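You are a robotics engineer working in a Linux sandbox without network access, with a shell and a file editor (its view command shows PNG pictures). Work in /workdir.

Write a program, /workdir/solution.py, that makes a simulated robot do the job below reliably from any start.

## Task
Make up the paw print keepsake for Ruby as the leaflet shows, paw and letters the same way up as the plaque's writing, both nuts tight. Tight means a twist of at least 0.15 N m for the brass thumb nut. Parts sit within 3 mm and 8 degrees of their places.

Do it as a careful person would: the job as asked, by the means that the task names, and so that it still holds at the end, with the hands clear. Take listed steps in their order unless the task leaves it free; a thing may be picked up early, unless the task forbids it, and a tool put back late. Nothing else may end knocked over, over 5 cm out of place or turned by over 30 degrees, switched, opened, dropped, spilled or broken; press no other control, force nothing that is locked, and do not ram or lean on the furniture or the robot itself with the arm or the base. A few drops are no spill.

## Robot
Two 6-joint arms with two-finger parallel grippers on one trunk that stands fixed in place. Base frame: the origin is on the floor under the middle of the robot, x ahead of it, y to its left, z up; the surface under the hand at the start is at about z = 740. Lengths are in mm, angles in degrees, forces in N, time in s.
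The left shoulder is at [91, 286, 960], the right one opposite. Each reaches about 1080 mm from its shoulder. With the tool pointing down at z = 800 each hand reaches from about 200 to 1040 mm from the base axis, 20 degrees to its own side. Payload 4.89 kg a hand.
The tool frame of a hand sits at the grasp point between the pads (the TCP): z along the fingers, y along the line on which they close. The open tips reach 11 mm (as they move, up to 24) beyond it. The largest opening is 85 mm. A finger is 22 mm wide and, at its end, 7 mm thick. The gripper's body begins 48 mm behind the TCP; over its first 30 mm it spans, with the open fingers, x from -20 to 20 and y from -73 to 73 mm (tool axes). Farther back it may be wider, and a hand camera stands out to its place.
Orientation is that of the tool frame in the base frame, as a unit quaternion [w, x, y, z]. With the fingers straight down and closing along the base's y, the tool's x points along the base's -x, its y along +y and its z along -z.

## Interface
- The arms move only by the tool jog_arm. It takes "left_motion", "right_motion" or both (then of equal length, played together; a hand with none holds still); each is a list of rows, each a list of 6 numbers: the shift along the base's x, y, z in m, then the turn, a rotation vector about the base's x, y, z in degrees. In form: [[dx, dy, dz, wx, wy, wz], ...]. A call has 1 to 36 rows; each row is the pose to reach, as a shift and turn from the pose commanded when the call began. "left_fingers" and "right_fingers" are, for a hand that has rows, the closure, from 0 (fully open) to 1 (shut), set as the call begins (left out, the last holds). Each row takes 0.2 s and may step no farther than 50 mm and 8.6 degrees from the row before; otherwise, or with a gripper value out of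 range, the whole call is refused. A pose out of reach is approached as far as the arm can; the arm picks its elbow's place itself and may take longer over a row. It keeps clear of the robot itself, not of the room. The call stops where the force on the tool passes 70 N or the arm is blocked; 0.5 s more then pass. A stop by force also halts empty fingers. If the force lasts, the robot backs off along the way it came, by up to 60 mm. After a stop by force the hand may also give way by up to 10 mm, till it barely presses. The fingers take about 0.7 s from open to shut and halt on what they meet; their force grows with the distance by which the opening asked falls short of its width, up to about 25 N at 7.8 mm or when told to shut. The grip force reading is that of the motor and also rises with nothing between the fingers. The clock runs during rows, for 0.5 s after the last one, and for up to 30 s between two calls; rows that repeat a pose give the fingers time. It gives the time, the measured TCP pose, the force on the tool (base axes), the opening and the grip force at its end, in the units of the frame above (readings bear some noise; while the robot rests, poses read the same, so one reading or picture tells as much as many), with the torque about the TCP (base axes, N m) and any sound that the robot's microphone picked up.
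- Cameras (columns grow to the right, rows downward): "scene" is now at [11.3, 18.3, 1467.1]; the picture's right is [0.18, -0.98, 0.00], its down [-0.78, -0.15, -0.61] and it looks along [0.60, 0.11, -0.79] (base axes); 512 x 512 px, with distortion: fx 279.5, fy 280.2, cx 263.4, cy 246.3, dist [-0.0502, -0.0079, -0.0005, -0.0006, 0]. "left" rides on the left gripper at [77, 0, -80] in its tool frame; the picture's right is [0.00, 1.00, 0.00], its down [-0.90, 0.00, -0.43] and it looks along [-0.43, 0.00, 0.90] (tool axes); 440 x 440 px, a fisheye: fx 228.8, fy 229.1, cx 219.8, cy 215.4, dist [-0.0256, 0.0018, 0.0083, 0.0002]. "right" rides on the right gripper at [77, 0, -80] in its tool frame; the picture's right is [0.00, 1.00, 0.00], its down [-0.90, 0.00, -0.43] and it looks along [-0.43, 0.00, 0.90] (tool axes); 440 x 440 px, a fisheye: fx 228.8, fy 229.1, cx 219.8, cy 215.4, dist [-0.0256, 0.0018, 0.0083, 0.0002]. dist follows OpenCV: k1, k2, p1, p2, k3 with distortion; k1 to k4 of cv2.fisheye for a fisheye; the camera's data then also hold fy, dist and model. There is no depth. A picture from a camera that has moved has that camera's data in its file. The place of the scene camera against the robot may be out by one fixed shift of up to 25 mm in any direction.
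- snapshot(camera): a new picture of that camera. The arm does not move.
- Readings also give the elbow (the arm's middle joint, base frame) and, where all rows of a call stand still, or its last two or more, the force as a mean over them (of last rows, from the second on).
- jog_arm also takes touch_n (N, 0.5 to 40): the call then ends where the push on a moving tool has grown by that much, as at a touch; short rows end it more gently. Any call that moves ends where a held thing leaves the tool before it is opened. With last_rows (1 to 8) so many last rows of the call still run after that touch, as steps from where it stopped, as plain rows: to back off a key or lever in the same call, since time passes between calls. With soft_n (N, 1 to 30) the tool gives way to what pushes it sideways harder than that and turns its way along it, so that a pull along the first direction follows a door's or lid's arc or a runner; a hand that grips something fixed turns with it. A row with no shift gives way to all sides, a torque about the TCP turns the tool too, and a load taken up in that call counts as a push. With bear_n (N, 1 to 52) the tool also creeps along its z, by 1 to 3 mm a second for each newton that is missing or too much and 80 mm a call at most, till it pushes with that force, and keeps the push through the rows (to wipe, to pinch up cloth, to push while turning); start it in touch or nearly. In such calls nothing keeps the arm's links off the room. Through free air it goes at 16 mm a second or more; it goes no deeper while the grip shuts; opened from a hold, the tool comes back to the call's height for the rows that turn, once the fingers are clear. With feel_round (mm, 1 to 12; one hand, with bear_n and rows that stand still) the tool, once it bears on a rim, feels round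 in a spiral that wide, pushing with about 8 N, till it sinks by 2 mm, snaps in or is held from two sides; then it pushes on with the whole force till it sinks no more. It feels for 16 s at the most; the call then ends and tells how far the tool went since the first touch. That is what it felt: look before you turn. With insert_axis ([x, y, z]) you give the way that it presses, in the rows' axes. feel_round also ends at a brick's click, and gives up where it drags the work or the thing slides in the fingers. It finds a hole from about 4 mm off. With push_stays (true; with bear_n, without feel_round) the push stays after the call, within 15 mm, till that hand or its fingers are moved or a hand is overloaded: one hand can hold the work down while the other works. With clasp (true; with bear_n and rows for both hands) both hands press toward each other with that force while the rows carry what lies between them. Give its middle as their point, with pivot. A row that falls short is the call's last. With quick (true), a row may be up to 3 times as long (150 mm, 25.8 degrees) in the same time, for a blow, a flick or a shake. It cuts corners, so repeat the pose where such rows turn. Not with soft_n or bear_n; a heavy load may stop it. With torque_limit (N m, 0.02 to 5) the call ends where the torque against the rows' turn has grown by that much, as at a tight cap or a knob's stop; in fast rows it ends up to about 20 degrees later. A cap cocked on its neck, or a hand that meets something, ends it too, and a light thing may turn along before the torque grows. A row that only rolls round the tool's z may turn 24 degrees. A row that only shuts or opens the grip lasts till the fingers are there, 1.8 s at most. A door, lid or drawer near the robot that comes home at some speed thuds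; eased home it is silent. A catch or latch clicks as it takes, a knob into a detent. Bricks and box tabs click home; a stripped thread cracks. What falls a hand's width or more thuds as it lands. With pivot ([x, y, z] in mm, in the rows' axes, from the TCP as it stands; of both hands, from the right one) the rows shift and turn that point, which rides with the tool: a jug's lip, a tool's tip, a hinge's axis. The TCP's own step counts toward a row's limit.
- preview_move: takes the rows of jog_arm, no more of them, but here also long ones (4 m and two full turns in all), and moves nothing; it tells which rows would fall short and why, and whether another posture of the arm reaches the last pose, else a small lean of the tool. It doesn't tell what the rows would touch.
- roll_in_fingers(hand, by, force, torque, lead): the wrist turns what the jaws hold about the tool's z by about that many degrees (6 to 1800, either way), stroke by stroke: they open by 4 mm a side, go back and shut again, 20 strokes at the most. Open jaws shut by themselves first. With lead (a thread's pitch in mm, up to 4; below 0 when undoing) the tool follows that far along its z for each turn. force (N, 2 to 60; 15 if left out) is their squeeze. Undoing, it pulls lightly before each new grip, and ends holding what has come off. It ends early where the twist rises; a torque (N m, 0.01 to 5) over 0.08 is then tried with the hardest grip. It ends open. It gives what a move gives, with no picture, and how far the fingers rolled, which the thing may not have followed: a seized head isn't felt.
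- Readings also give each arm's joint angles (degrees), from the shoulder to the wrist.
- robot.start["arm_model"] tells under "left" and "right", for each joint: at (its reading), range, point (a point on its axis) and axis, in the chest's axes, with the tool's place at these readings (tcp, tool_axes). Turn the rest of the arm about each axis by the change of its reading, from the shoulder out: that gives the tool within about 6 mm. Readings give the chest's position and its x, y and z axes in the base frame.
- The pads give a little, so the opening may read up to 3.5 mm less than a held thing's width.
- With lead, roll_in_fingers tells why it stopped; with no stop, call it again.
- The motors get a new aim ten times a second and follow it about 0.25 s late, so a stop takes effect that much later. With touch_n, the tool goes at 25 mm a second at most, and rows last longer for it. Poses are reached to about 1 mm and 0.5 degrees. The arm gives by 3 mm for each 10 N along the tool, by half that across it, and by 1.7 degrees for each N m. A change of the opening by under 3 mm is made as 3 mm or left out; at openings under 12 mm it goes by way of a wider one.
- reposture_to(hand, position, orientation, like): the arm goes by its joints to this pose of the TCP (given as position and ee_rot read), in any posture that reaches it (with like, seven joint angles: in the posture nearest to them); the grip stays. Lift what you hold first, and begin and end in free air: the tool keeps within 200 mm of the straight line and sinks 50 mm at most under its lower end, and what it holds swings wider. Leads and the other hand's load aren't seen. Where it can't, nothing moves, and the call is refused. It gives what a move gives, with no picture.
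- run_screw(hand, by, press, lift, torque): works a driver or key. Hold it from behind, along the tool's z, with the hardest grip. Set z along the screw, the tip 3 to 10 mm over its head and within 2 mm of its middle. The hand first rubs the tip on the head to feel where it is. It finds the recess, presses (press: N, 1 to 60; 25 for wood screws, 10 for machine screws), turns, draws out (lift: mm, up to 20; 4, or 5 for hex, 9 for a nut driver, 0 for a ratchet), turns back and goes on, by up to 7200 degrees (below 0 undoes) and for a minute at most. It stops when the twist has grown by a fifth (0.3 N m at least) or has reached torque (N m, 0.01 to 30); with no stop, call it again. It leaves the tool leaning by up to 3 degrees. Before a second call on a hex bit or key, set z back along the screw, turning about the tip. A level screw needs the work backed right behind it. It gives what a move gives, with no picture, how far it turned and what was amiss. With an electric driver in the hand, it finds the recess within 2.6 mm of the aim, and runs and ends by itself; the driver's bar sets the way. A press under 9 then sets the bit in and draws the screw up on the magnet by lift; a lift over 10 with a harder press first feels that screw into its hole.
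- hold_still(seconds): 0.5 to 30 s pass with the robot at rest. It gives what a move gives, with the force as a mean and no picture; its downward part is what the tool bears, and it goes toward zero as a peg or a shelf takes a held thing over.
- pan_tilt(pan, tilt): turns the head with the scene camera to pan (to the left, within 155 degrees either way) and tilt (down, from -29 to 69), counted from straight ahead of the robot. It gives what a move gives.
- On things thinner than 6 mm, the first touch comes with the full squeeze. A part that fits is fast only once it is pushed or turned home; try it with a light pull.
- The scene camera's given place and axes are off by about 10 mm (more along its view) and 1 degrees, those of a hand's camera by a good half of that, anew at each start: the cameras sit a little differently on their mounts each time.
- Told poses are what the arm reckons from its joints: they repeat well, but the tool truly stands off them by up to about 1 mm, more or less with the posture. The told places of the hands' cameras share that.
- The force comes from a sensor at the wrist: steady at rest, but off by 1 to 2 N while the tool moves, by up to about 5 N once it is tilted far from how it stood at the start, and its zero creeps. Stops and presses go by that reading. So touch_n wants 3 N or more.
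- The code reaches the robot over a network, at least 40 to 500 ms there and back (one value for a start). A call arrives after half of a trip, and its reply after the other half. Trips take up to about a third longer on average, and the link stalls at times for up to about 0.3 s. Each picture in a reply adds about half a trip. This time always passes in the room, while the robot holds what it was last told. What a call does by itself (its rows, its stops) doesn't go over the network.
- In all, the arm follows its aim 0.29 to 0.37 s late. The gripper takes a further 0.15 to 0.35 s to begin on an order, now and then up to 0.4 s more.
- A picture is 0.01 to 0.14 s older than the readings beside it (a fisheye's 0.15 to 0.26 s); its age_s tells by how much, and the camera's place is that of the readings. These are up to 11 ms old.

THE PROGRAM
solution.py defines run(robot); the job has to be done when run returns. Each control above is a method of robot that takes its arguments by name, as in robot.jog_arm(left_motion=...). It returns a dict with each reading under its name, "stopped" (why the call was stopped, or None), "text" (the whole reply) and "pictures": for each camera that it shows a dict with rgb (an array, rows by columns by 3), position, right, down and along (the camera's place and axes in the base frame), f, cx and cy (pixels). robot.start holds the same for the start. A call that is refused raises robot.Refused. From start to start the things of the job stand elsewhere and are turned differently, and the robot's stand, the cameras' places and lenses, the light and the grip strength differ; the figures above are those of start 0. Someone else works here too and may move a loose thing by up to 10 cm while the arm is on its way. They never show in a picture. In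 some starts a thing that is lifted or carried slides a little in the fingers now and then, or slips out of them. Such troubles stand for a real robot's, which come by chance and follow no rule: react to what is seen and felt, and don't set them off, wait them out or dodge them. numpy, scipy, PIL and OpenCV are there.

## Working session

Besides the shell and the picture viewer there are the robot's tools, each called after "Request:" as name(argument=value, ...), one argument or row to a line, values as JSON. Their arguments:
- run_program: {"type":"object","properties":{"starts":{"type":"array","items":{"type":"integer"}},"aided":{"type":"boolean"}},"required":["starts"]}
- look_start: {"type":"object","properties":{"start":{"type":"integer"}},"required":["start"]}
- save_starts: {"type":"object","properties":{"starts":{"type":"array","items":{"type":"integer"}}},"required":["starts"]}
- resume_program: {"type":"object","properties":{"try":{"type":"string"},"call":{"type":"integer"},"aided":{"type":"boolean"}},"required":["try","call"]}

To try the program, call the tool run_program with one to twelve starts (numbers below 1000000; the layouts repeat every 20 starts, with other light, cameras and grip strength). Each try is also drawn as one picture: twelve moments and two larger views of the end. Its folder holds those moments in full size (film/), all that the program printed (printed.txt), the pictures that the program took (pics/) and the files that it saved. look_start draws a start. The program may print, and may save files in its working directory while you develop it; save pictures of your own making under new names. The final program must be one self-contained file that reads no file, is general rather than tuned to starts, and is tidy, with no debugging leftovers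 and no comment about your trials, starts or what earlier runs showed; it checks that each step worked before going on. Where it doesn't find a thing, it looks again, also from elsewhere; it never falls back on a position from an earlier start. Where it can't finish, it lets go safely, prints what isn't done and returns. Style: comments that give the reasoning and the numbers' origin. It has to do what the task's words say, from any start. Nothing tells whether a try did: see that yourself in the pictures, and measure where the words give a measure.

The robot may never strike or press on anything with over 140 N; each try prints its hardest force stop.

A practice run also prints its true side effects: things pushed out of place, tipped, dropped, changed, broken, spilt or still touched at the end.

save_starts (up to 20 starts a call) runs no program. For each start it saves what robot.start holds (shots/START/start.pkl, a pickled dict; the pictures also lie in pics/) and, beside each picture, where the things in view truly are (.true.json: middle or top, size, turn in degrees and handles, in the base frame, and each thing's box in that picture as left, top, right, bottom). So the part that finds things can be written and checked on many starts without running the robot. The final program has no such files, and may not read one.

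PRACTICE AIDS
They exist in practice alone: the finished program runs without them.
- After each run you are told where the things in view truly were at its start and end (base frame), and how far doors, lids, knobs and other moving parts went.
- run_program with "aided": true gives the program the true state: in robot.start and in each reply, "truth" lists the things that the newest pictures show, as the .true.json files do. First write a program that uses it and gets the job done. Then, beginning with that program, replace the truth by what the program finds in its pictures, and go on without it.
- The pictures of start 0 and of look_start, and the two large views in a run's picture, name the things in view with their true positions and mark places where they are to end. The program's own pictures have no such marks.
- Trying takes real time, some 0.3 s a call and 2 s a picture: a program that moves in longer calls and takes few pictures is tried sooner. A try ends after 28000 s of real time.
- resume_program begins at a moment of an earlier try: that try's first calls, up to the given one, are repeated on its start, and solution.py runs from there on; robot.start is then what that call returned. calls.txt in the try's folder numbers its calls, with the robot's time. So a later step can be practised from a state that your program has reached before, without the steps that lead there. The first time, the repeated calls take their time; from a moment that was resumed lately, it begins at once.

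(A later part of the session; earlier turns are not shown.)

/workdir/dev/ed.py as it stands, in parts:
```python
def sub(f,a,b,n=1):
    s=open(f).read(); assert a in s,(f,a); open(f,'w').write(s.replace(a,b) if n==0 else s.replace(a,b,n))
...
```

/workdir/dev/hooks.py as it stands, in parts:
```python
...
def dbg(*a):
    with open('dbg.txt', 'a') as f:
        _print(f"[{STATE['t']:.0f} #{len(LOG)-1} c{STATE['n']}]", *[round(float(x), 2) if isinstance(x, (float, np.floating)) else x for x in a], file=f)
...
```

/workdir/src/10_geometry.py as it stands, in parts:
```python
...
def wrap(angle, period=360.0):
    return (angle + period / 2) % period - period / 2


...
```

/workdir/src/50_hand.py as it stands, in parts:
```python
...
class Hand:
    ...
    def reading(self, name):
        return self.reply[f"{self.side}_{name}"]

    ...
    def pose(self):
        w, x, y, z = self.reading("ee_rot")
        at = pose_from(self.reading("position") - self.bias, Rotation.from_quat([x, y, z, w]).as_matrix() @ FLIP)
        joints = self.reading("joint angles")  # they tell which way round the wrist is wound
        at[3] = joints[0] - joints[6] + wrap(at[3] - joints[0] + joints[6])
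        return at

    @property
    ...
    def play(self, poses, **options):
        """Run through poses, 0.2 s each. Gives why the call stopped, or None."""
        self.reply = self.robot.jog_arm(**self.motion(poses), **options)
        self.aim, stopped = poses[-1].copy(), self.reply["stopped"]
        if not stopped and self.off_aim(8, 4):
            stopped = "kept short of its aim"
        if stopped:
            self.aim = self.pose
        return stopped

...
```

```bash
cd /workdir; cat src/30_plaque.py src/40_parts.py; cat dev/hooks.py dev/build.sh dev/sum.sh
```

```text
# ---------------------------------------------------------------------------
# The plaque. Sizes are in mm, measured in calibrated hand-camera pictures.
# ---------------------------------------------------------------------------

TABLE_Z = 740.0
PLAQUE_HALF, PLAQUE_Z = (135.0, 48.0), TABLE_Z + 20
POCKET_DEPTH, ROUND_RADIUS, SQUARE_HALF = 7.0, 28.6, 12.55  # 0.6 mm of play a side
POCKET_X = {"paw": -66.0, "R": -12.0, "U": 19.0, "B": 50.0, "Y": 81.0}
STUD_X, STUD_HEIGHT = (-114.5, 114.5), 33.0


def shade(rgb):
    """Brightness against that at the start of each line."""
    return light(rgb) / light(rgb[:, :4]).mean(1, keepdims=True)


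def oakness(rgb):
    """Linear in the colours, so that blur does not shift the edge: 0 on the table."""
    return (rgb[..., 0] - 1.3 * rgb[..., 2]) / light(rgb).mean(1, keepdims=True)


def plaque_outline(eye):
    """The plaque's skyline. Its edge is rounded by 1.5 mm, which draws a slanted skyline inward."""
    points, normals = rectangle(*PLAQUE_HALF, 4, 7)
    slope = facing(eye, points, normals)
    inset = 1.5 * (1 - np.hypot(1, slope) - slope)
    return [Edges(points - inset[:, None] * normals, normals, oakness, 0.03).only(slope < 0)]


def pocket_rim(eye, key):
    points, normals = (ring(ROUND_RADIUS, x=POCKET_X[key]) if key == "paw"
                       else rectangle(SQUARE_HALF, SQUARE_HALF, 2.7, 3, x=POCKET_X[key]))
    slope = facing(eye, points, -normals)
    # A wall seen edge-on is a hairline whose two sides run together.
    return Edges(points, -normals, shade, 0.04).only((slope > 0.25) | (slope < -0.05))


def plaque_shape(seated, held=()):
    """The plaque's skyline, its empty pockets and the prints of what is in the others,
    less what the parts hide. Parts come as pairs with their poses in the plaque's frame."""
    filled = [(part, at) for part, at in seated if part.key in POCKET_X]

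    def shape(eye):
        groups = plaque_outline(eye)
        groups += [pocket_rim(eye, key) for key in POCKET_X if all(part.key != key for part, _ in filled)]
        for part, at in filled:
            groups += [edges.moved(at) for edges in part.shape(to_own(at, eye))]
        for part, at in [*seated, *held]:
            groups = [edges.only(~part.hides(to_own(at, eye), to_own(at, edges.points))) for edges in groups]
        return groups
    return shape


def calibrate(views, at, shape):
    """How a hand camera truly sits, from views of the plaque at several turns of
    the wrist. Gives the mount, the plaque's pose and the worst view's share of
    edge points within 0.8 pixels."""
    # The told place is good to about 5 mm and 0.5 degrees; the table to about 1 mm.
    spread = np.array([10, 10, 20, 1, 1, 1])
    values = np.r_[np.zeros(6), at[:4]]

    def errors(values, traces):
        for view in views:
            view.set_mount(values[:6])
        return [misses(view, pose(*values[6:]), traced) for view, (traced, _) in zip(views, traces)]

    def total(values, traces):
        return np.concatenate(errors(values, traces) + [values[:6] / spread, [values[8] - at[2]]])

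    for reach in (16, 10, 5, 3, 1.5, 1.5):
        errors(values, [])
        traces = [trace_all(view, pose(*values[6:]), plaque_outline if reach > 3 else shape, reach) for view in views]
        values = least_squares(total, values, args=(traces,), loss="soft_l1", f_scale=0.4).x
    errors(values, [])
    return values[:6], pose(*values[6:]), worst_share(views, pose(*values[6:]), traces)


def spot_plaque(view, around, half):
    """The plaque's rough pose, or None. Oak is warmer than the table, by about 0.45,
    and brighter than the floor."""
    plan = Plan(view, pose(*around[:2], PLAQUE_Z), half, 4)
    grey, colour = plan.against_table()
    oak = (colour.sum(-1) > 0.2) & (colour[..., 1] > 0.08) & (grey > 0.3)

    def score(along, across):
        # Parts and pane may hide the middle, so only the ledges beside them must be oak.
        inside = (np.abs(along) < PLAQUE_HALF[0]) & (np.abs(across) < PLAQUE_HALF[1])
        return (plan.total(oak, inside) - plan.total(~oak, inside & (np.abs(across) > 34))) / inside.sum()

    at, share = plan.best(145, score)
    return at if share > 0.15 else None


def way_up(view, at):
    """`at` or its half turn, whichever has the writing on the ledge below the
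    letters (x from -20 to 89, y from -42 to -33); None if that doesn't show."""
    poses, ink = [at, at + pose(0, 0, 0, 180)], []
    for candidate in poses:
        plan = Plan(view, compose(candidate, pose(34.5, -37.5, 0)), (54, 3), 0.5)
        if plan.seen.mean() < 0.3:
            return None
        # The letters' strokes run across the ledge, the wood's grain along it.
        profile = np.log(light(plan.rgb)).mean(0)
        ink.append(np.mean(np.abs(profile - ndimage.gaussian_filter1d(profile, 8))[plan.seen.all(0)]))
    return poses[int(np.argmax(ink))] if max(ink) > 2 * min(ink) else None


def spot_trays(view):
    """The trays in a head-camera picture, the left one first, each as points all
    over it; and points all over the bare table."""
    plan = Plan(view, pose(750, 0, TABLE_Z), (450, 750), 4)  # all that the hands can reach
    grey, colour = plan.against_table()
    table = plan.seen & (np.abs(colour).max(-1) < 0.07) & (grey > 0.55)
    # A tray is about half as bright as the table and has none of its warmth.
    tray = (grey > 0.25) & (grey < 0.8) & (colour.sum(-1) < -0.12) & (colour[..., 0] > -0.35)
    points = to_base(plan.at, np.dstack([plan.x, plan.y, 0 * plan.x]))
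    trays = [points[patch] for patch in plan.patches(ndimage.binary_fill_holes(tray), 40000, 100000)]
    return sorted(trays, key=lambda t: -t[:, 1].mean()), points[table]


# ---------------------------------------------------------------------------
# The parts. Sizes and prints are in mm, measured like the plaque's.
# ---------------------------------------------------------------------------

TRAY_FLOOR = 4.0  # above the table


def drawn(outlines, half, cell):
    """A print as a picture: 1 on the ink. Outlines within others are holes."""
    size = 2 * round(half / cell) + 1
    canvas = np.zeros((size * 5, size * 5), np.uint8)
    cv2.fillPoly(canvas, [np.round(np.array(o) * 5 / cell + size * 2.5 - 0.5).astype(np.int32) for o in outlines], 255)
    return cv2.GaussianBlur(cv2.resize(canvas, (size, size), interpolation=cv2.INTER_AREA) / np.float32(255), (0, 0), 1)


def match_prints(view, places, pattern, cell, slack):
    """Shift (by up to `slack` mm) and turn a print's picture till it fits best round
    each of the places. Gives the poses where it correlates by 0.7 or more."""
    half = len(pattern) // 2 * cell + slack
    size, found = 2 * round(half / cell) + 1, []
    for place in places:
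        grey, best = light(Plan(view, pose(*place), (1.42 * half,) * 2, cell).rgb), (0.7, [])
        for yaw in range(0, 360, 6):
            turn = cv2.getRotationMatrix2D((len(grey) // 2,) * 2, yaw, 1)
            turn[:, 2] -= len(grey) // 2 - size // 2
            scores = cv2.matchTemplate(cv2.warpAffine(grey, turn, (size, size)), pattern, cv2.TM_CCOEFF_NORMED)
            _, score, _, spot = cv2.minMaxLoc(scores)
            if score > best[0]:
                best = (score, [compose(pose(*place, yaw), pose(*(np.array(spot) - len(scores) // 2) * cell, 0))])
        found += best[1]
    return found


def skyline(eye, points, normals, height, *how):
    """An upright body's edge against what lies behind it: its top where the wall
    is turned away from the eye, its foot where the wall shows."""
    shows = facing(eye, points, normals) > 0
    return Edges(points - np.outer(shows, [0, 0, height]), normals, *how)


class Part:
    """What all parts share. A kind of part gives its `shape` for fit() and its
    `guesses` in a plan; the figures below are those of a part that goes in a pocket."""

    norm = 2  # of its footprint: 2 for a disc, infinity for a square
    symmetry = 360.0  # the turn after which it looks the same; 0 if it is round
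    entry, rest = 0.0, -POCKET_DEPTH  # its foot above the plaque: meeting its seat, and seated
    grip_x, grip_z = 0.0, 9.0  # the fingertips: behind its middle, and above its foot
    guides = (-12.0, 12.0)  # the places along its x that have to meet the seat
    cell, sure = 1.0, 0.6  # a plan's mm a pixel; the share of edges that a true fit passes
    blur = 0.6  # mm by which two sightings of it in the fingers may differ without a slide
    sink = 2.5  # a hand that stops more than this above the seat has not got it in
    droop = 0.0  # how much lower than its grip it may hang after a slide

    def fit(self, views, at, more=(), reaches=(4, 2, 1.5)):
        """Fit its place, its turn if it shows one, and `more` figures of its pose."""
        return fit(views, self.shape, at, ((0, 1, 3) if self.symmetry else (0, 1)) + more, reaches)

    def locate(self, views, at):
        """Its exact pose from a view from straight above and one from the side, which
        together give its height too."""
        at = self.fit(views[:1], at, (), (10, 5, 2))[0]
        return self.fit(views, at, (2,), (8, 4, 2, 1.5))

    def follow(self, view, at):
        """Its pose in the fingers or in its seat, near `at`; None if it does not show
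        there. Shadows and neighbours spoil more of its edges than in the open."""
        at, share = self.fit([view], at)
        dbg('follow', self.key, share)  # dev
        return at if share > 0.6 * self.sure else None

    def hides(self, eye, points):
        """Which points its body hides from the eye, all in its own frame. 2 mm are added for blur."""
        hidden = np.zeros(len(points), bool)
        for z in np.linspace(-self.height, 0, 6):
            crossing = points + (eye - points) * ((z - points[:, 2]) / (eye[2] - points[:, 2]))[:, None]
            hidden |= np.linalg.norm(crossing[:, :2], self.norm, axis=1) < self.width / 2 + 2
        return hidden & (points[:, 2] < -3)

    def sightings(self, view, around, half, floor):
        """Poses of such parts lying at the height `floor`, the surest first."""
        plan = Plan(view, pose(*around[:2], floor + self.height), (half, half), self.cell)
        fits = [self.fit([view], at, (), (6, 3, 1.5)) for at in self.guesses(view, plan)]
        return [at for at, share in sorted(fits, key=lambda f: -f[1]) if share > self.sure]


class Block(Part):
    """A letter block. Its print gives both its place and which way is up."""

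    width, height, norm = 24.0, 19.5, np.inf
    # Limits of tint() on its paint, with room for a camera's colour cast.
    PAINT = {"R": ((0.65, -0.3), (2.5, 0.5)), "U": ((0.05, 0.75), (0.42, 3.0)),
             "B": ((-1.6, 0.25), (-0.3, 1.3)), "Y": ((-1.3, -1.2), (-0.15, -0.25))}
    # Outer edges run counter-clockwise, holes clockwise.
    LETTERS = {
        "R": [[(-7.8, -8.7), (-4.1, -8.7), (-4.1, -2.2), (0, -2.2), (4, -8.7), (8.1, -8.7), (3.8, -1.7),
               (6.5, 0.5), (7.3, 3), (7, 5.7), (5, 8), (2, 8.8), (-7.8, 8.8)],
              [(-4.1, 0.9), (-4.1, 5.7), (1.8, 5.7), (3.5, 4.4), (3.5, 2.3), (1.8, 1)]],
        "U": [[(-7.6, 8.6), (-7.6, -3), (-6.4, -6.2), (-3.6, -8), (-0.3, -8.4), (3.1, -7.9), (5.8, -6), (7, -3),
               (7, 8.6), (3.7, 8.6), (3.6, -2.8), (2.3, -5), (-0.3, -5.8), (-2.9, -5.1), (-4.2, -2.8), (-4.3, 8.6)]],
        "B": [[(-7.8, -8.7), (2.2, -8.7), (5.4, -7.8), (7.5, -5.3), (7.5, -2.4), (6.3, -0.6), (4.4, 0.4),
               (6.2, 2.1), (6.6, 4.9), (5.2, 7.6), (1.6, 8.8), (-7.8, 8.8)],
              [(-4.1, 1.7), (-4.1, 5.9), (1.1, 5.9), (2.7, 4.7), (2.7, 3), (1.1, 1.8)],
              [(-4.1, -5.8), (-4.1, -1.1), (1.9, -1.2), (3.7, -2.6), (3.6, -4.5), (1.9, -5.7)]],
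        "Y": [[(-2.2, -8.7), (1.6, -8.7), (1.6, -1.6), (7.8, 8.7), (3.8, 8.7), (-0.3, 1.7), (-4.4, 8.7),
               (-8.4, 8.7), (-2.2, -1.6)]]}

    def __init__(self, letter):
        self.key, self.name = letter, f"letter {letter}"
        ink = -1 if letter == "U" else 1  # the U is dark, the others are white
        self.pattern = ink * drawn(self.LETTERS[letter], 10.5, 0.5)
        points, normals = (np.concatenate(c) for c in zip(*(polygon(o, 1.2, 0.6) for o in self.LETTERS[letter])))
        self.print = Edges(points, normals, lambda rgb: ink * light(rgb) / light(rgb).mean(1, keepdims=True), 0.08)

    def shape(self, eye):
        return [self.print]

    def guesses(self, view, plan):
        low, high = self.PAINT[self.key]
        colour = tint(cv2.GaussianBlur(plan.rgb, (0, 0), 0.8))
        patches = plan.patches(np.all((colour > low) & (colour < high), -1), 60, 2000)
        return match_prints(view, [plan.middle(p) for p in patches], self.pattern, 0.5, 16)


class Paw(Part):
    """The paw cast: a cream disc with five brown pads, the toes toward its +y."""

    key, name = "paw", "paw cast"
    width, height, guides = 56.0, 17.0, (0.0,)
    # Middle and half sizes of each pad; they are ovals with squarish shoulders.
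    PADS = [(0, -7.8, 10.1, 8.4), (-14.25, 3.35, 3.9, 5), (14.25, 3.35, 3.9, 5), (-5.35, 12.1, 4, 5.3), (5.35, 12.1, 4, 5.3)]

    def __init__(self):
        oval = ring(1, count=20)[0][:, :2]
        oval /= (np.abs(oval) ** 2.4).sum(1, keepdims=True) ** (1 / 2.4)
        pads = [oval * (a, b) + (x, y) for x, y, a, b in self.PADS]
        self.pattern = -drawn(pads, 20, 0.8)
        self.pads = [np.concatenate(c) for c in zip(*(polygon(o[::-1], 3) for o in pads))]

    def shape(self, eye):
        rim, outward = ring(27.95, z=-1.5, count=90)  # the lower edge of its chamfer
        points, normals = self.pads
        # The pads are sunk, so only the near side of each has a clean edge.
        return [Edges(rim, outward, shade, 0.04),
                Edges(points, normals, shade, 0.08).only(facing(eye, points, normals) < 0.05)]

    def guesses(self, view, plan):
        colour = tint(cv2.GaussianBlur(plan.rgb, (0, 0), 0.8))
        brown = (colour[..., 0] > 0.3) & (colour[..., 1] > 0.1) & (colour[..., 1] < 0.65)
        return match_prints(view, [plan.middle(p) for p in plan.patches(brown, 80, 450)], self.pattern, 0.8, 13)


class Spacer(Part):
    """A metal sleeve. Its top mirrors the room, from white to dark grey, but is
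    always even and brighter than the bore."""

    key, name = "spacer", "spacer"
    width, height, symmetry, guides = 16.0, 16.0, 0.0, (0.0,)
    entry, rest, grip_z = STUD_HEIGHT, 0.0, 4.0

    def shape(self, eye):
        bore, outward = ring(3.3, count=24)
        return [Edges(bore, -outward, shade, 0.06),
                Edges(*ring(8.05, count=40), lambda rgb: -np.abs(shade(rgb) - 1), 0.03)]

    def guesses(self, view, plan):
        grey = np.log(light(plan.rgb) + 8)
        reach = round(8 / plan.cell)
        radius = np.hypot(*np.mgrid[-reach:reach + 1, -reach:reach + 1]) * plan.cell

        def mean(image, mask):
            return cv2.filter2D(image, -1, (mask / mask.sum()).astype(np.float32))

        face = (radius > 4.4) & (radius < 6.9)
        level = mean(grey, face)
        uneven = np.sqrt(np.maximum(mean(grey ** 2, face) - level ** 2, 0))
        score = (level - mean(grey, radius < 2.3)) / (uneven + 0.05)
        score *= plan.seen & (np.abs(mean(tint(plan.rgb).sum(-1), face)) < 0.4)
        peaks = (score > 2.5) & (score == ndimage.maximum_filter(score, reach))
        return [pose(*plan.place(column, row)) for row, column in np.argwhere(peaks)]


def brassiness(rgb):
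    """Lack of blue. Brass has next to none, even in its dark reflections."""
    return np.minimum((0.8 * rgb[..., 1] - rgb[..., 2]) / light(rgb).mean(1, keepdims=True), 0.3)


class Nut(Part):
    """A brass cap nut: a 3 mm boss, then twelve flats, 26 mm across and 9 high, then
    a low dome. Its `height` and its frame's origin are those of the flats' upper rim."""

    key, name = "nut", "thumb nut"
    width, height, symmetry, guides = 26.0, 12.0, 0.0, (0.0,)
    entry, rest, grip_z = STUD_HEIGHT, STUD_HEIGHT - 3.3, 3.0  # its thread begins 3.3 mm in
    sure, blur, sink = 0.4, 2.0, 1.6

    def shape(self, eye):
        return [skyline(eye, *ring(13.3, count=60), 9, brassiness, 0.06)]

    def guesses(self, view, plan):
        colour = tint(cv2.GaussianBlur(plan.rgb, (0, 0), 0.8))
        brass = ndimage.binary_fill_holes((colour[..., 1] > 0.7) & (colour[..., 0] > 0.1) & (colour[..., 0] < 0.6))
        return [self.fit([view], pose(*plan.middle(p)), (), (12,))[0] for p in plan.patches(brass, 250, 1200)]


def greenness(rgb):
    return (rgb[..., 1] - rgb[..., 0]) / light(rgb).mean(1, keepdims=True)


class Pane(Part):
    """The acrylic pane. It lays a pale blue-green over what is behind it, but for a
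    7 mm hole for each stud."""

    key, name = "pane", "pane"
    width, height, symmetry, guides = 58.0, 8.0, 180.0, STUD_X
    entry, rest = STUD_HEIGHT, Spacer.height
    grip_x, grip_z = 30.0, -1.0  # the camera then looks straight down on one hole
    cell, sure = 3.0, 0.4
    droop = 25.0  # its far end, if it turns by 9 degrees between the pads

    def shape(self, eye):
        return [skyline(eye, *rectangle(128, 29, 3, 8), self.height, greenness, 0.012, 7)]

    def locate(self, views, at):
        """Its ends are easily mistaken for the tray's rim, so the nearer hole tells how it lies lengthwise."""
        hole = min((compose(at, pose(x, 0, -self.height / 2)) for x in STUD_X), key=lambda p: apart(p, views[1].eye))
        plan = Plan(views[1], hole, (40, 12), 0.5)
        haze = ndimage.uniform_filter(plan.rgb @ [-1.0, 1.0, 1.0], 8)
        around = np.min([np.roll(haze, step, axis) for step in (-15, 15) for axis in (0, 1)], 0)
        score = np.where(plan.seen & (np.abs(plan.x) < 32) & (np.abs(plan.y) < 4), around - haze, -np.inf)
        row, column = np.unravel_index(score.argmax(), score.shape)
        return self.fit(views, at + pose(*(plan.place(column, row) - hole[:3])), (2,))

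    def follow(self, view, at):
        """Over the bright plaque its outline is clear and long enough to give height and tilt as well."""
        at, share = fit_long(view, self.shape, at, (0, 1, 2, 3, 4), (10, 5, 3, 1.5))
        dbg('follow', self.key, share)  # dev
        return at if share > 0.6 else None

    def hides(self, eye, points):
        return np.zeros(len(points), bool)

    def guesses(self, view, plan):
        green = -tint(plan.rgb)[..., 0]

        def score(along, across):
            inside, *sides = [(np.abs(along) < 127) & (np.abs(across - y) < half) for y, half in ((0, 27), (-38, 5), (38, 5))]
            beside = np.maximum(*(plan.mean(green, side) for side in sides))
            return (plan.total(green, inside) - beside * plan.total(1, inside)) / inside.sum()

        at, step = plan.best(135, score)
        return [self.fit([view], at, (), (14,))[0]] if step > 0.05 else []


import pickle, time, sys, traceback
np.set_printoptions(precision=2, suppress=True, linewidth=200)
LOG = []
STATE = {'t': 0, 'job': None, 'n': 0}
def dbg(*a):
    with open('dbg.txt', 'a') as f:
        _print(f"[{STATE['t']:.0f} #{len(LOG)-1} c{STATE['n']}]", *[round(float(x), 2) if isinstance(x, (float, np.floating)) else x for x in a], file=f)
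_print = print
def print(*a):
    dbg('PRINT', *a); _print(*a)
class Spy:
    def __init__(self, robot): self.robot = robot; self.start = robot.start; self.last = None; self.n = 0
    def __getattr__(self, name):
        f = getattr(self.robot, name)
        def call(**kw):
            r = f(**kw); self.last = r; self.n += 1; STATE['n'] = self.n
            if r.get('t') is not None: STATE['t'] = r['t']
            if name != 'preview_move':
                s = r.get('stopped')
                if s and 'changed by as much' not in s and 'rose to the torque' not in s: dbg('STOP', name, s[:200])
                extra = [l for l in r['text'].split('\n') if 'sound' in l.lower() or 'thud' in l or 'click' in l]
                if extra: dbg('SOUND', extra)
            return r
        return call
_look = Hand.look
def look(self):
    v = _look(self); j = STATE['job']
    LOG.append(dict(name=sys._getframe(1).f_code.co_name, pic={k: x for k, x in v.lens.items() if k != 'rgb'}, gap=v.gap, mount=self.mount.copy(),
                    lift=self.lift, side=self.side, t=STATE['t'], call=self.robot.n, truth=self.robot.last.get('truth'),
                    plaque=None if j is None or j.plaque is None else j.plaque.copy(), seated=[] if j is None else [(p.key, at.copy()) for p, at in j.seated],
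                    part=getattr(self, 'part', None) and self.part.key, held=None if getattr(self, 'held', None) is None else self.held.copy()))
    return v
Hand.look = look
_init = Job.__init__
def init(self, robot):
    _init(self, robot); STATE['job'] = self
Job.__init__ = init
_run = run
def run(robot):
    try: _run(Spy(robot))
    finally: pickle.dump(LOG, open('log.pkl', 'wb'))
#!/bin/bash
cd /workdir
if [ "$1" = final ]; then cat src/*.py | grep -v '# dev$' > solution.py; else cat src/*.py dev/hooks.py "$@" > solution.py; fi
python3 -c "import ast;ast.parse(open('solution.py').read())"
#!/bin/bash
# summary of troubles per run
for d in /workdir/runs/$1_start*; do echo "== $(basename $d) $(tail -1 $d/dbg.txt | cut -c1-90)"; grep -E "${2:-PRINT Try|STOP|SOUND|resync}" $d/dbg.txt | cut -c1-${3:-150}; done
```

```bash
cd /workdir; ls runs | tail -8; cat runs/020_start145/dbg.txt; cat runs/020_start145/calls.txt | cut -c1-200; cat runs/020_start145/printed.txt
```

```text
018_start43
019_start102
020_start102
020_start107
020_start124
020_start145
020_start21
020_start43
[13 #2 c8] find_plaque [905.98  63.59 757.28  96.09   0.     0.  ] 0.97
[13 #2 c8] survey [854.  76. 760.  99.   0.   0.] [905.98  63.59 760.    96.09   0.     0.  ] [633.98  36.37 760.   -90.     0.     0.  ] 793.98 517.98
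[14 #3 c10] find_plaque [905.62  63.81 757.63  96.19   0.     0.  ] 0.99
[19 #3 c11] PRINT Try 1 of 10: the left hand was kept short of its aim.
[22 #3 c12] PRINT Try 2 of 10: the left hand was kept short of its aim.
[23 #3 c13] PRINT Try 3 of 10: the left hand was kept short of its aim.
[24 #3 c14] PRINT Try 4 of 10: the left hand was kept short of its aim.
[25 #3 c15] PRINT Try 5 of 10: the left hand was kept short of its aim.
[26 #3 c16] PRINT Try 6 of 10: the left hand was kept short of its aim.
[27 #3 c17] PRINT Try 7 of 10: the left hand was kept short of its aim.
[28 #3 c18] PRINT Try 8 of 10: the left hand was kept short of its aim.
[29 #3 c19] PRINT Try 9 of 10: the left hand was kept short of its aim.
[30 #3 c20] PRINT Try 10 of 10: the left hand was kept short of its aim.
[30 #3 c20] PRINT Not finished: 10 tries at one step failed.
1 0.1 s snapshot
2 0.2 s snapshot
3 2.4 s jog_arm
4 5.7 s jog_arm
5 7.0 s pan_tilt
6 7.0 s snapshot
7 12.6 s jog_arm
8 12.7 s snapshot
9 14.3 s jog_arm
10 14.4 s snapshot
11 18.8 s jog_arm
12 21.8 s jog_arm
13 22.9 s jog_arm
14 24.0 s jog_arm
15 25.1 s jog_arm
16 26.2 s jog_arm
17 27.3 s jog_arm
18 28.3 s jog_arm
19 29.4 s jog_arm
20 30.5 s jog_arm
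21 31.4 s jog_arm
22 32.7 s jog_arm
Try 1 of 10: the left hand was kept short of its aim.
Try 2 of 10: the left hand was kept short of its aim.
Try 3 of 10: the left hand was kept short of its aim.
Try 4 of 10: the left hand was kept short of its aim.
Try 5 of 10: the left hand was kept short of its aim.
Try 6 of 10: the left hand was kept short of its aim.
Try 7 of 10: the left hand was kept short of its aim.
Try 8 of 10: the left hand was kept short of its aim.
Try 9 of 10: the left hand was kept short of its aim.
Try 10 of 10: the left hand was kept short of its aim.
Not finished: 10 tries at one step failed.
```

```bash
cd /workdir; cat dev/ed.py; python3 - <<'E'
exec(open('dev/ed.py').read())
sub(H,'''            stopped = "kept short of its aim"
''','''            dbg('short', self.side, len(poses), 'aim', self.aim, 'pose', self.pose, self.reading('joint angles'), self.reply['text'][:300].replace(chr(10), '|'))  # dev
            stopped = "kept short of its aim"
''')
E
dev/build.sh; for r in 102 107 124 21 43; do echo == $r; grep -v "PRINT Try [2-9]" runs/020_start$r/dbg.txt | tail -6 | cut -c1-200; done
```

```text
def sub(f,a,b,n=1):
    s=open(f).read(); assert a in s,(f,a); open(f,'w').write(s.replace(a,b) if n==0 else s.replace(a,b,n))
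def between(f,a,b,new):
    s=open(f).read(); i=s.index(a); j=s.index(b,i) if b else len(s); open(f,'w').write(s[:i]+new+s[j:])
G,V,Q,P,H,J=['/workdir/src/'+f for f in ('10_geometry.py','20_view.py','30_plaque.py','40_parts.py','50_hand.py','60_job.py')]
== 102
[14 #2 c8] survey [734. 132. 760.  15.   0.   0.] [ 774.15  115.44  760.   -164.99    0.      0.  ] [578.15  83.31 760.   -90.     0.     0.  ] 738.15 450.15
[16 #3 c10] find_plaque [774.48 115.91 771.21  15.03   0.     0.  ] 0.99
[32 #7 c18] calibrate [-2.94 -0.48 12.02  0.2   0.13 -0.12] [ 778.17  113.36  759.91 -164.8     0.      0.  ] 0.86
[39 #7 c21] PRINT Try 1 of 10: the left hand was kept short of its aim.
[55 #7 c33] PRINT Try 10 of 10: the left hand was kept short of its aim.
[55 #7 c33] PRINT Not finished: 10 tries at one step failed.
== 107
[195 #30 c103] follow R 1.0
[195 #30 c103] seated R [-0.19  0.36  0.    0.11 -0.    0.  ]
[203 #31 c107] find U [array([847.75, 505.08, 763.5 , -94.94])]
[206 #31 c109] PRINT Try 1 of 10: the left hand was kept short of its aim.
[220 #31 c118] PRINT Try 10 of 10: the left hand was kept short of its aim.
[220 #31 c118] PRINT Not finished: 10 tries at one step failed.
== 124
[17 #3 c10] find_plaque [805.88 120.34 752.11 167.01   0.     0.  ] 0.99
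[34 #7 c18] calibrate [-2.45  6.09 -7.11  0.26  0.57 -0.52] [806.85 120.73 760.5  -12.3    0.     0.  ] 0.94
[43 #8 c23] track [ 0.78  0.19 -0.06] 1.0
[60 #8 c28] PRINT Try 1 of 10: the left hand was kept short of its aim.
[84 #8 c41] PRINT Try 10 of 10: the left hand was kept short of its aim.
[84 #8 c41] PRINT Not finished: 10 tries at one step failed.
== 21
[32 #7 c18] calibrate [-4.47  5.49 -0.21  0.09  0.7  -0.08] [825.86 101.07 759.47 -86.69   0.     0.  ] 0.95
[38 #8 c23] track [-0.17 -0.05 -0.01] 0.93
[61 #9 c32] find_plaque [568.49  73.28 760.31  89.95   0.     0.  ] 1.0
[77 #12 c39] PRINT Try 1 of 10: the left hand was kept short of its aim.
[94 #12 c50] PRINT Try 10 of 10: the left hand was kept short of its aim.
[94 #12 c50] PRINT Not finished: 10 tries at one step failed.
== 43
[32 #7 c18] calibrate [ 2.21 -3.14  8.04  0.12 -0.24  0.  ] [876.13 138.15 759.93  -7.57   0.     0.  ] 0.86
[40 #8 c23] track [-0.08  0.23 -0.05] 0.98
[64 #9 c32] find_plaque [636.6  147.71 760.11  89.77   0.     0.  ] 1.0
[69 #9 c33] PRINT Try 1 of 10: the left hand was kept short of its aim.
[85 #9 c44] PRINT Try 10 of 10: the left hand was kept short of its aim.
[85 #9 c44] PRINT Not finished: 10 tries at one step failed.
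```

Request:
run_program(
  starts=[145],
  aided=true,
)

```text
start 145: the program ran to its end; ended at 33 s after 22 calls; force stops 0; side effects: none; picture: runs/021_start145/film.png
truly, at the start (base frame, mm): oak plaque middle [905.0, 58.0, 767.0], turned 97.0 degrees; paw cast middle [956.0, 372.0, 752.0], turned -89.0 degrees; red letter block middle [842.0, 270.0, 753.0], turned -81.0 degrees; yellow letter block middle [846.0, 392.0, 753.0], turned -95.0 degrees; green letter block middle [952.0, 274.0, 753.0], turned -99.0 degrees; blue letter block middle [872.0, 331.0, 753.0], turned -84.0 degrees; acrylic pane middle [955.0, -290.0, 758.0], turned -98.0 degrees; spacer sleeve middle [862.0, -181.0, 752.0], turned -98.0 degrees; spacer sleeve middle [854.0, -241.0, 752.0], turned -98.0 degrees; brass thumb nut middle [845.0, -305.0, 751.0], turned -98.0 degrees; brass thumb nut middle [836.0, -366.0, 751.0], turned -98.0 degrees; teal t-shirt middle [734.0, 646.0, 786.0], its own corners (two of the hem, then the upper outer ends) [[691.0, 547.0, 742.0], [710.0, 580.0, 741.0], [774.0, 549.0, 770.0], [760.0, 550.0, 744.0]], the middle of its top edge [756.0, 705.0, 819.0], 13% lying open
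truly, at the end (base frame, mm): oak plaque middle [905.0, 58.0, 767.0], turned 97.0 degrees; paw cast middle [956.0, 372.0, 752.0], turned -89.0 degrees; red letter block middle [842.0, 270.0, 753.0], turned -81.0 degrees; yellow letter block middle [846.0, 392.0, 753.0], turned -95.0 degrees; green letter block middle [952.0, 274.0, 753.0], turned -99.0 degrees; blue letter block middle [872.0, 331.0, 753.0], turned -84.0 degrees; acrylic pane middle [955.0, -290.0, 758.0], turned -98.0 degrees; spacer sleeve middle [862.0, -181.0, 752.0], turned -98.0 degrees; spacer sleeve middle [854.0, -241.0, 752.0], turned -98.0 degrees; brass thumb nut middle [845.0, -305.0, 751.0], turned -98.0 degrees; brass thumb nut middle [836.0, -366.0, 751.0], turned -98.0 degrees; keepsake parts tray middle [902.0, 331.0, 746.0], turned -89.0 degrees; keepsake leaflet middle [1170.0, 94.0, 873.0], turned -88.0 degrees; keepsake parts tray middle [893.0, -281.0, 747.0], turned -98.0 degrees
Try 1 of 10: the left hand was kept short of its aim.
Try 2 of 10: the left hand was kept short of its aim.
Try 3 of 10: the left hand was kept short of its aim.
Try 4 of 10: the left hand was kept short of its aim.
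Try 5 of 10: the left hand was kept short of its aim.
Try 6 of 10: the left hand was kept short of its aim.
Try 7 of 10: the left hand was kept short of its aim.
Try 8 of 10: the left hand was kept short of its aim.
Try 9 of 10: the left hand was kept short of its aim.
Try 10 of 10: the left hand was kept short of its aim.
Not finished: 10 tries at one step failed.
```

```bash
cd /workdir; grep short runs/021_start145/dbg.txt | grep -v PRINT | head -5 | cut -c1-700
```

```text
[19 #3 c11] short left 17 aim [877.19  67.44 860.    90.     0.     0.  ] pose [ 876.47   67.79  859.47 -269.92    0.08    0.24] [14.7, 66.4, 0.0, 27.7, 93.9, 90.1, 104.8] t: 18.8|left_position: [876.8, 67.1, 859.4]|left_ee_rot: [0.001, 0.708, -0.707, -0.002]|left_force: [-0.2, -0.1, 0.6]|left_mean force: [-0.08, -0.03, 0.37]|left_torque: [0.02, -0.03, 0.01]|left_finger_gap: 85.1|left_gripper_force: 0.0|left_joint angles: [14.7, 66.4, 0.0, 27.7, 93.9, 90.1, 104.8]|lef
[22 #3 c12] short left 24 aim [ 880.39   75.86  901.52 -109.      0.03    0.1 ] pose [ 878.47   72.59  878.97 -199.     -0.      0.  ] [14.4, 65.8, 0.0, 26.1, 91.9, 90.0, 175.3] t: 21.9|left_position: [878.8, 71.9, 878.9]|left_ee_rot: [0.0, 0.986, -0.165, 0.0]|left_force: [0.0, 0.0, -0.1]|left_torque: [0.01, 0.0, 0.01]|left_finger_gap: 85.1|left_gripper_force: 0.0|left_joint angles: [14.4, 65.8, 0.0, 26.1, 91.9, 90.0, 175.3]|left_elbow: [434.2, 316.9, 1134.0]|left hand out 
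[23 #3 c13] short left 24 aim [882.13  79.58 919.79 -39.8    0.     0.  ] pose [ 879.37   73.79  879.07 -199.11   -0.      0.  ] [14.3, 66.0, 0.0, 25.8, 91.8, 90.0, 175.2] t: 23.0|left_position: [879.7, 73.1, 879.0]|left_ee_rot: [0.0, 0.986, -0.166, 0.0]|left_force: [0.2, 0.0, -0.2]|left_torque: [0.02, 0.04, -0.01]|left_finger_gap: 85.1|left_gripper_force: 0.0|left_joint angles: [14.3, 66.0, 0.0, 25.8, 91.8, 90.0, 175.2]|left_elbow: [434.1, 317.0, 1133.0]|left hand ou
[24 #3 c14] short left 24 aim [882.31  79.82 919.81 -39.82   0.     0.  ] pose [ 879.37   74.89  879.47 -198.64   -0.21    0.55] [14.1, 65.4, 0.0, 26.8, 92.4, 89.5, 175.5] t: 24.1|left_position: [879.7, 74.2, 879.4]|left_ee_rot: [0.005, 0.987, -0.162, 0.001]|left_force: [-0.1, -0.1, 0.1]|left_torque: [0.02, -0.01, 0.0]|left_finger_gap: 85.1|left_gripper_force: 0.0|left_joint angles: [14.1, 65.4, 0.0, 26.8, 92.4, 89.5, 175.5]|left_elbow: [432.9, 318.9, 1137.0]|left han
[25 #3 c15] short left 24 aim [882.31  80.04 919.89 -39.73  -0.04   0.11] pose [ 879.97   77.19  879.47 -198.64   -0.21    0.55] [13.9, 65.5, 0.0, 26.8, 92.4, 89.5, 175.3] t: 25.2|left_position: [880.3, 76.5, 879.4]|left_ee_rot: [0.005, 0.987, -0.162, 0.001]|left_force: [-0.1, 0.0, 0.0]|left_torque: [0.01, -0.01, 0.01]|left_finger_gap: 85.1|left_gripper_force: 0.1|left_joint angles: [13.9, 65.5, 0.0, 26.8, 92.4, 89.5, 175.3]|left_elbow: [434.0, 320.0, 1135.9]|left han
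```

```bash
cd /workdir; python3 - <<'E'
exec(open('dev/ed.py').read())
sub(H,'''        joints = self.reading("joint angles")  # they tell which way round the wrist is wound
        at[3] = joints[0] - joints[6] + wrap(at[3] - joints[0] + joints[6])
''','''        joints = self.reading("joint angles")
        wound = self.out * (joints[6] - joints[0])  # the rough yaw, with its whole turns; the arms are mirror images
        at[3] = wound + wrap(at[3] - wound)
''')
E
dev/build.sh
```

```text
(no output)
```

Request:
run_program(
  starts=[21,43,102,107,124,145],
  aided=true,
)

```text
start 21: the program ran to its end; ended at 1310 s after 503 calls; force stops 0; side effects: none; picture: runs/022_start21/film.png
truly, at the start (base frame, mm): oak plaque middle [826.0, 102.0, 767.0], turned -87.0 degrees; paw cast middle [905.0, 420.0, 752.0], turned -90.0 degrees; red letter block middle [790.0, 320.0, 753.0], turned -82.0 degrees; yellow letter block middle [795.0, 442.0, 753.0], turned -96.0 degrees; green letter block middle [900.0, 322.0, 753.0], turned -100.0 degrees; blue letter block middle [820.0, 380.0, 753.0], turned -85.0 degrees; acrylic pane middle [909.0, -241.0, 758.0], turned -88.0 degrees; spacer sleeve middle [799.0, -151.0, 752.0], turned -88.0 degrees; spacer sleeve middle [801.0, -211.0, 752.0], turned -88.0 degrees; brass thumb nut middle [804.0, -276.0, 751.0], turned -88.0 degrees; brass thumb nut middle [806.0, -337.0, 751.0], turned -88.0 degrees; keepsake parts tray middle [847.0, -244.0, 747.0], turned -88.0 degrees
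truly, at the end (base frame, mm): oak plaque middle [570.0, 74.0, 767.0], turned -92.0 degrees; paw cast middle [572.0, 140.0, 761.0], turned -86.0 degrees; red letter block middle [571.0, 86.0, 762.0], turned -92.0 degrees; yellow letter block middle [570.0, 55.0, 762.0], turned -92.0 degrees; green letter block middle [569.0, 24.0, 762.0], turned -92.0 degrees; blue letter block middle [568.0, -7.0, 762.0], turned -92.0 degrees; acrylic pane middle [571.0, 74.0, 780.0], turned -92.0 degrees; spacer sleeve middle [566.0, -40.0, 768.0], turned 91.0 degrees; spacer sleeve middle [574.0, 189.0, 768.0], turned -88.0 degrees; brass thumb nut middle [567.0, -40.0, 791.0], turned -118.0 degrees; brass thumb nut middle [573.0, 188.0, 791.0], turned -113.0 degrees; teal t-shirt middle [684.0, 696.0, 786.0], its own corners (two of the hem, then the upper outer ends) [[641.0, 597.0, 742.0], [660.0, 630.0, 741.0], [724.0, 599.0, 770.0], [710.0, 600.0, 744.0]], the middle of its top edge [706.0, 755.0, 819.0], 13% lying open
Try 1 of 10: the letter R is not where it was seen.
Try 2 of 10: the letter R slid in the fingers.
Try 1 of 10: the letter Y slid in the fingers.
Try 1 of 10: the thumb nut did not show its twist.
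The keepsake is made up and both nuts are tight.

start 43: the program ran to its end; ended at 1182 s after 453 calls; force stops 0; side effects: none; picture: runs/022_start43/film.png
truly, at the start (base frame, mm): oak plaque middle [876.0, 137.0, 767.0], turned -7.0 degrees; paw cast middle [955.0, 470.0, 752.0], turned -90.0 degrees; red letter block middle [840.0, 370.0, 753.0], turned -82.0 degrees; yellow letter block middle [845.0, 492.0, 753.0], turned -96.0 degrees; green letter block middle [950.0, 372.0, 753.0], turned -100.0 degrees; blue letter block middle [870.0, 430.0, 753.0], turned -85.0 degrees; acrylic pane middle [960.0, -140.0, 758.0], turned -87.0 degrees; spacer sleeve middle [849.0, -50.0, 752.0], turned -87.0 degrees; spacer sleeve middle [852.0, -110.0, 752.0], turned -87.0 degrees; brass thumb nut middle [855.0, -175.0, 751.0], turned -87.0 degrees; brass thumb nut middle [858.0, -237.0, 751.0], turned -87.0 degrees; keepsake parts tray middle [898.0, -143.0, 747.0], turned -87.0 degrees
truly, at the end (base frame, mm): oak plaque middle [640.0, 147.0, 767.0], turned -93.0 degrees; paw cast middle [644.0, 213.0, 761.0], turned -92.0 degrees; red letter block middle [641.0, 159.0, 762.0], turned -93.0 degrees; yellow letter block middle [639.0, 127.0, 762.0], turned -92.0 degrees; green letter block middle [638.0, 96.0, 762.0], turned -93.0 degrees; blue letter block middle [637.0, 65.0, 762.0], turned -93.0 degrees; acrylic pane middle [640.0, 147.0, 780.0], turned -92.0 degrees; spacer sleeve middle [635.0, 34.0, 768.0], turned 108.0 degrees; spacer sleeve middle [645.0, 261.0, 768.0], turned -89.0 degrees; brass thumb nut middle [635.0, 33.0, 791.0], turned -121.0 degrees; brass thumb nut middle [645.0, 261.0, 791.0], turned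 -109.0 degrees; teal t-shirt middle [734.0, 746.0, 786.0], its own corners (two of the hem, then the upper outer ends) [[691.0, 647.0, 742.0], [710.0, 680.0, 741.0], [774.0, 649.0, 770.0], [760.0, 650.0, 744.0]], the middle of its top edge [756.0, 805.0, 819.0], 13% lying open
Try 1 of 10: the thumb nut did not show its twist.
The keepsake is made up and both nuts are tight.

start 102: the program ran to its end; ended at 1169 s after 449 calls; force stops 0; side effects: none; picture: runs/022_start102/film.png
truly, at the start (base frame, mm): oak plaque middle [779.0, 113.0, 767.0], turned -165.0 degrees; paw cast middle [905.0, 420.0, 752.0], turned -90.0 degrees; red letter block middle [790.0, 320.0, 753.0], turned -82.0 degrees; yellow letter block middle [795.0, 442.0, 753.0], turned -96.0 degrees; green letter block middle [900.0, 322.0, 753.0], turned -100.0 degrees; blue letter block middle [820.0, 380.0, 753.0], turned -85.0 degrees; acrylic pane middle [911.0, -217.0, 758.0], turned -85.0 degrees; spacer sleeve middle [795.0, -132.0, 752.0], turned -85.0 degrees; spacer sleeve middle [801.0, -192.0, 752.0], turned -85.0 degrees; brass thumb nut middle [807.0, -257.0, 751.0], turned -85.0 degrees; brass thumb nut middle [813.0, -319.0, 751.0], turned -85.0 degrees; keepsake parts tray middle [850.0, 380.0, 746.0], turned -90.0 degrees; keepsake parts tray middle [849.0, -223.0, 747.0], turned -85.0 degrees
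truly, at the end (base frame, mm): oak plaque middle [576.0, 83.0, 767.0], turned -88.0 degrees; paw cast middle [574.0, 149.0, 761.0], turned -87.0 degrees; red letter block middle [576.0, 95.0, 762.0], turned -88.0 degrees; yellow letter block middle [577.0, 63.0, 762.0], turned -88.0 degrees; green letter block middle [578.0, 32.0, 762.0], turned -88.0 degrees; blue letter block middle [579.0, 1.0, 762.0], turned -88.0 degrees; acrylic pane middle [576.0, 82.0, 780.0], turned -88.0 degrees; spacer sleeve middle [579.0, -31.0, 768.0], turned 97.0 degrees; spacer sleeve middle [573.0, 197.0, 768.0], turned -68.0 degrees; brass thumb nut middle [579.0, -31.0, 791.0], turned -57.0 degrees; brass thumb nut middle [573.0, 197.0, 791.0], turned -114.0 degrees; teal t-shirt middle [684.0, 696.0, 786.0], its own corners (two of the hem, then the upper outer ends) [[641.0, 597.0, 742.0], [660.0, 630.0, 741.0], [724.0, 599.0, 770.0], [710.0, 600.0, 744.0]], the middle of its top edge [706.0, 755.0, 819.0], 13% lying open
Try 1 of 10: the letter B is not where it was seen.
The keepsake is made up and both nuts are tight.

start 107: the program ran to its end; ended at 1251 s after 447 calls; force stops 0; side effects: none; picture: runs/022_start107/film.png
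truly, at the start (base frame, mm): oak plaque middle [866.0, 172.0, 767.0], turned 83.0 degrees; paw cast middle [959.0, 484.0, 752.0], turned -90.0 degrees; red letter block middle [845.0, 383.0, 753.0], turned -82.0 degrees; yellow letter block middle [849.0, 505.0, 753.0], turned -96.0 degrees; green letter block middle [955.0, 386.0, 753.0], turned -100.0 degrees; blue letter block middle [874.0, 443.0, 753.0], turned -85.0 degrees; acrylic pane middle [962.0, -167.0, 758.0], turned -89.0 degrees; spacer sleeve middle [854.0, -73.0, 752.0], turned -89.0 degrees; spacer sleeve middle [854.0, -133.0, 752.0], turned -89.0 degrees; brass thumb nut middle [855.0, -198.0, 751.0], turned -89.0 degrees; brass thumb nut middle [856.0, -260.0, 751.0], turned -89.0 degrees; teal t-shirt middle [734.0, 746.0, 786.0], its own corners (two of the hem, then the upper outer ends) [[691.0, 647.0, 742.0], [710.0, 680.0, 741.0], [774.0, 649.0, 770.0], [760.0, 650.0, 744.0]], the middle of its top edge [756.0, 805.0, 819.0], 13% lying open
truly, at the end (base frame, mm): oak plaque middle [629.0, 144.0, 767.0], turned -92.0 degrees; paw cast middle [631.0, 210.0, 761.0], turned -91.0 degrees; red letter block middle [629.0, 156.0, 762.0], turned -92.0 degrees; yellow letter block middle [628.0, 125.0, 762.0], turned -92.0 degrees; green letter block middle [628.0, 93.0, 762.0], turned -92.0 degrees; blue letter block middle [626.0, 63.0, 762.0], turned -91.0 degrees; acrylic pane middle [629.0, 145.0, 780.0], turned -92.0 degrees; spacer sleeve middle [625.0, 30.0, 768.0], turned 89.0 degrees; spacer sleeve middle [632.0, 258.0, 768.0], turned -90.0 degrees; brass thumb nut middle [626.0, 30.0, 791.0], turned -10.0 degrees; brass thumb nut middle [632.0, 258.0, 791.0], turned -107.0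 degrees; teal t-shirt middle [734.0, 746.0, 786.0], its own corners (two of the hem, then the upper outer ends) [[691.0, 647.0, 742.0], [710.0, 680.0, 741.0], [774.0, 649.0, 770.0], [760.0, 650.0, 744.0]], the middle of its top edge [756.0, 805.0, 819.0], 13% lying open
Try 1 of 10: the pane slid in the fingers.
The keepsake is made up and both nuts are tight.

start 124: the program ran to its end; ended at 1356 s after 495 calls; force stops 0; side effects: none; picture: runs/022_start124/film.png
truly, at the start (base frame, mm): oak plaque middle [806.0, 120.0, 767.0], turned -13.0 degrees; paw cast middle [905.0, 420.0, 752.0], turned -90.0 degrees; red letter block middle [790.0, 320.0, 753.0], turned -82.0 degrees; yellow letter block middle [795.0, 442.0, 753.0], turned -96.0 degrees; green letter block middle [900.0, 322.0, 753.0], turned -100.0 degrees; blue letter block middle [820.0, 380.0, 753.0], turned -85.0 degrees; acrylic pane middle [920.0, -202.0, 758.0], turned -89.0 degrees; spacer sleeve middle [811.0, -109.0, 752.0], turned -89.0 degrees; spacer sleeve middle [812.0, -169.0, 752.0], turned -89.0 degrees; brass thumb nut middle [814.0, -234.0, 751.0], turned -89.0 degrees; brass thumb nut middle [815.0, -296.0, 751.0], turned -89.0 degrees; keepsake parts tray middle [858.0, -203.0, 747.0], turned -89.0 degrees; keepsake parts tray middle [850.0, 380.0, 746.0], turned -90.0 degrees
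truly, at the end (base frame, mm): oak plaque middle [598.0, 90.0, 767.0], turned -93.0 degrees; paw cast middle [601.0, 156.0, 761.0], turned -92.0 degrees; red letter block middle [599.0, 102.0, 762.0], turned -93.0 degrees; yellow letter block middle [597.0, 71.0, 762.0], turned -93.0 degrees; green letter block middle [595.0, 39.0, 762.0], turned -93.0 degrees; blue letter block middle [594.0, 9.0, 762.0], turned -93.0 degrees; acrylic pane middle [598.0, 89.0, 780.0], turned -93.0 degrees; spacer sleeve middle [593.0, -24.0, 768.0], turned 89.0 degrees; spacer sleeve middle [604.0, 203.0, 768.0], turned -91.0 degrees; brass thumb nut middle [593.0, -24.0, 791.0], turned 78.0 degrees; brass thumb nut middle [604.0, 203.0, 791.0], turned 68.0 degrees; teal t-shirt middle [684.0, 696.0, 786.0], its own corners (two of the hem, then the upper outer ends) [[641.0, 597.0, 742.0], [660.0, 630.0, 741.0], [724.0, 599.0, 770.0], [710.0, 600.0, 744.0]], the middle of its top edge [706.0, 755.0, 819.0], 13% lying open
Try 1 of 10: the fingers missed the pane.
Try 2 of 10: the pane is not where it was seen.
Try 3 of 10: the pane is not where it was seen.
Try 1 of 10: the thumb nut did not show its twist.
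The keepsake is made up and both nuts are tight.

start 145: the program ran to its end; ended at 1100 s after 431 calls; force stops 0; side effects: none; picture: runs/022_start145/film.png
truly, at the start (base frame, mm): oak plaque middle [905.0, 58.0, 767.0], turned 97.0 degrees; paw cast middle [956.0, 372.0, 752.0], turned -89.0 degrees; red letter block middle [842.0, 270.0, 753.0], turned -81.0 degrees; yellow letter block middle [846.0, 392.0, 753.0], turned -95.0 degrees; green letter block middle [952.0, 274.0, 753.0], turned -99.0 degrees; blue letter block middle [872.0, 331.0, 753.0], turned -84.0 degrees; acrylic pane middle [955.0, -290.0, 758.0], turned -98.0 degrees; spacer sleeve middle [862.0, -181.0, 752.0], turned -98.0 degrees; spacer sleeve middle [854.0, -241.0, 752.0], turned -98.0 degrees; brass thumb nut middle [845.0, -305.0, 751.0], turned -98.0 degrees; brass thumb nut middle [836.0, -366.0, 751.0], turned -98.0 degrees; teal t-shirt middle [734.0, 646.0, 786.0], its own corners (two of the hem, then the upper outer ends) [[691.0, 547.0, 742.0], [710.0, 580.0, 741.0], [774.0, 549.0, 770.0], [760.0, 550.0, 744.0]], the middle of its top edge [756.0, 705.0, 819.0], 13% lying open
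truly, at the end (base frame, mm): oak plaque middle [630.0, 41.0, 767.0], turned -96.0 degrees; paw cast middle [637.0, 107.0, 761.0], turned -95.0 degrees; red letter block middle [632.0, 53.0, 762.0], turned -96.0 degrees; yellow letter block middle [629.0, 22.0, 762.0], turned -96.0 degrees; green letter block middle [626.0, -9.0, 762.0], turned -96.0 degrees; blue letter block middle [623.0, -40.0, 762.0], turned -96.0 degrees; acrylic pane middle [631.0, 41.0, 780.0], turned -95.0 degrees; spacer sleeve middle [620.0, -72.0, 768.0], turned 76.0 degrees; spacer sleeve middle [642.0, 155.0, 768.0], turned -105.0 degrees; brass thumb nut middle [619.0, -72.0, 791.0], turned -63.0 degrees; brass thumb nut middle [641.0, 155.0, 791.0], turned -133.0 degrees; teal t-shirt middle [734.0, 646.0, 786.0], its own corners (two of the hem, then the upper outer ends) [[691.0, 547.0, 742.0], [710.0, 580.0, 741.0], [774.0, 549.0, 770.0], [760.0, 550.0, 744.0]], the middle of its top edge [756.0, 705.0, 819.0], 13% lying open
Try 1 of 10: the right hand was stopped in row 6 (right hand): the held thing left the tool; the commanded pose is now the measured one.
The keepsake is made up and both nuts are tight.
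```

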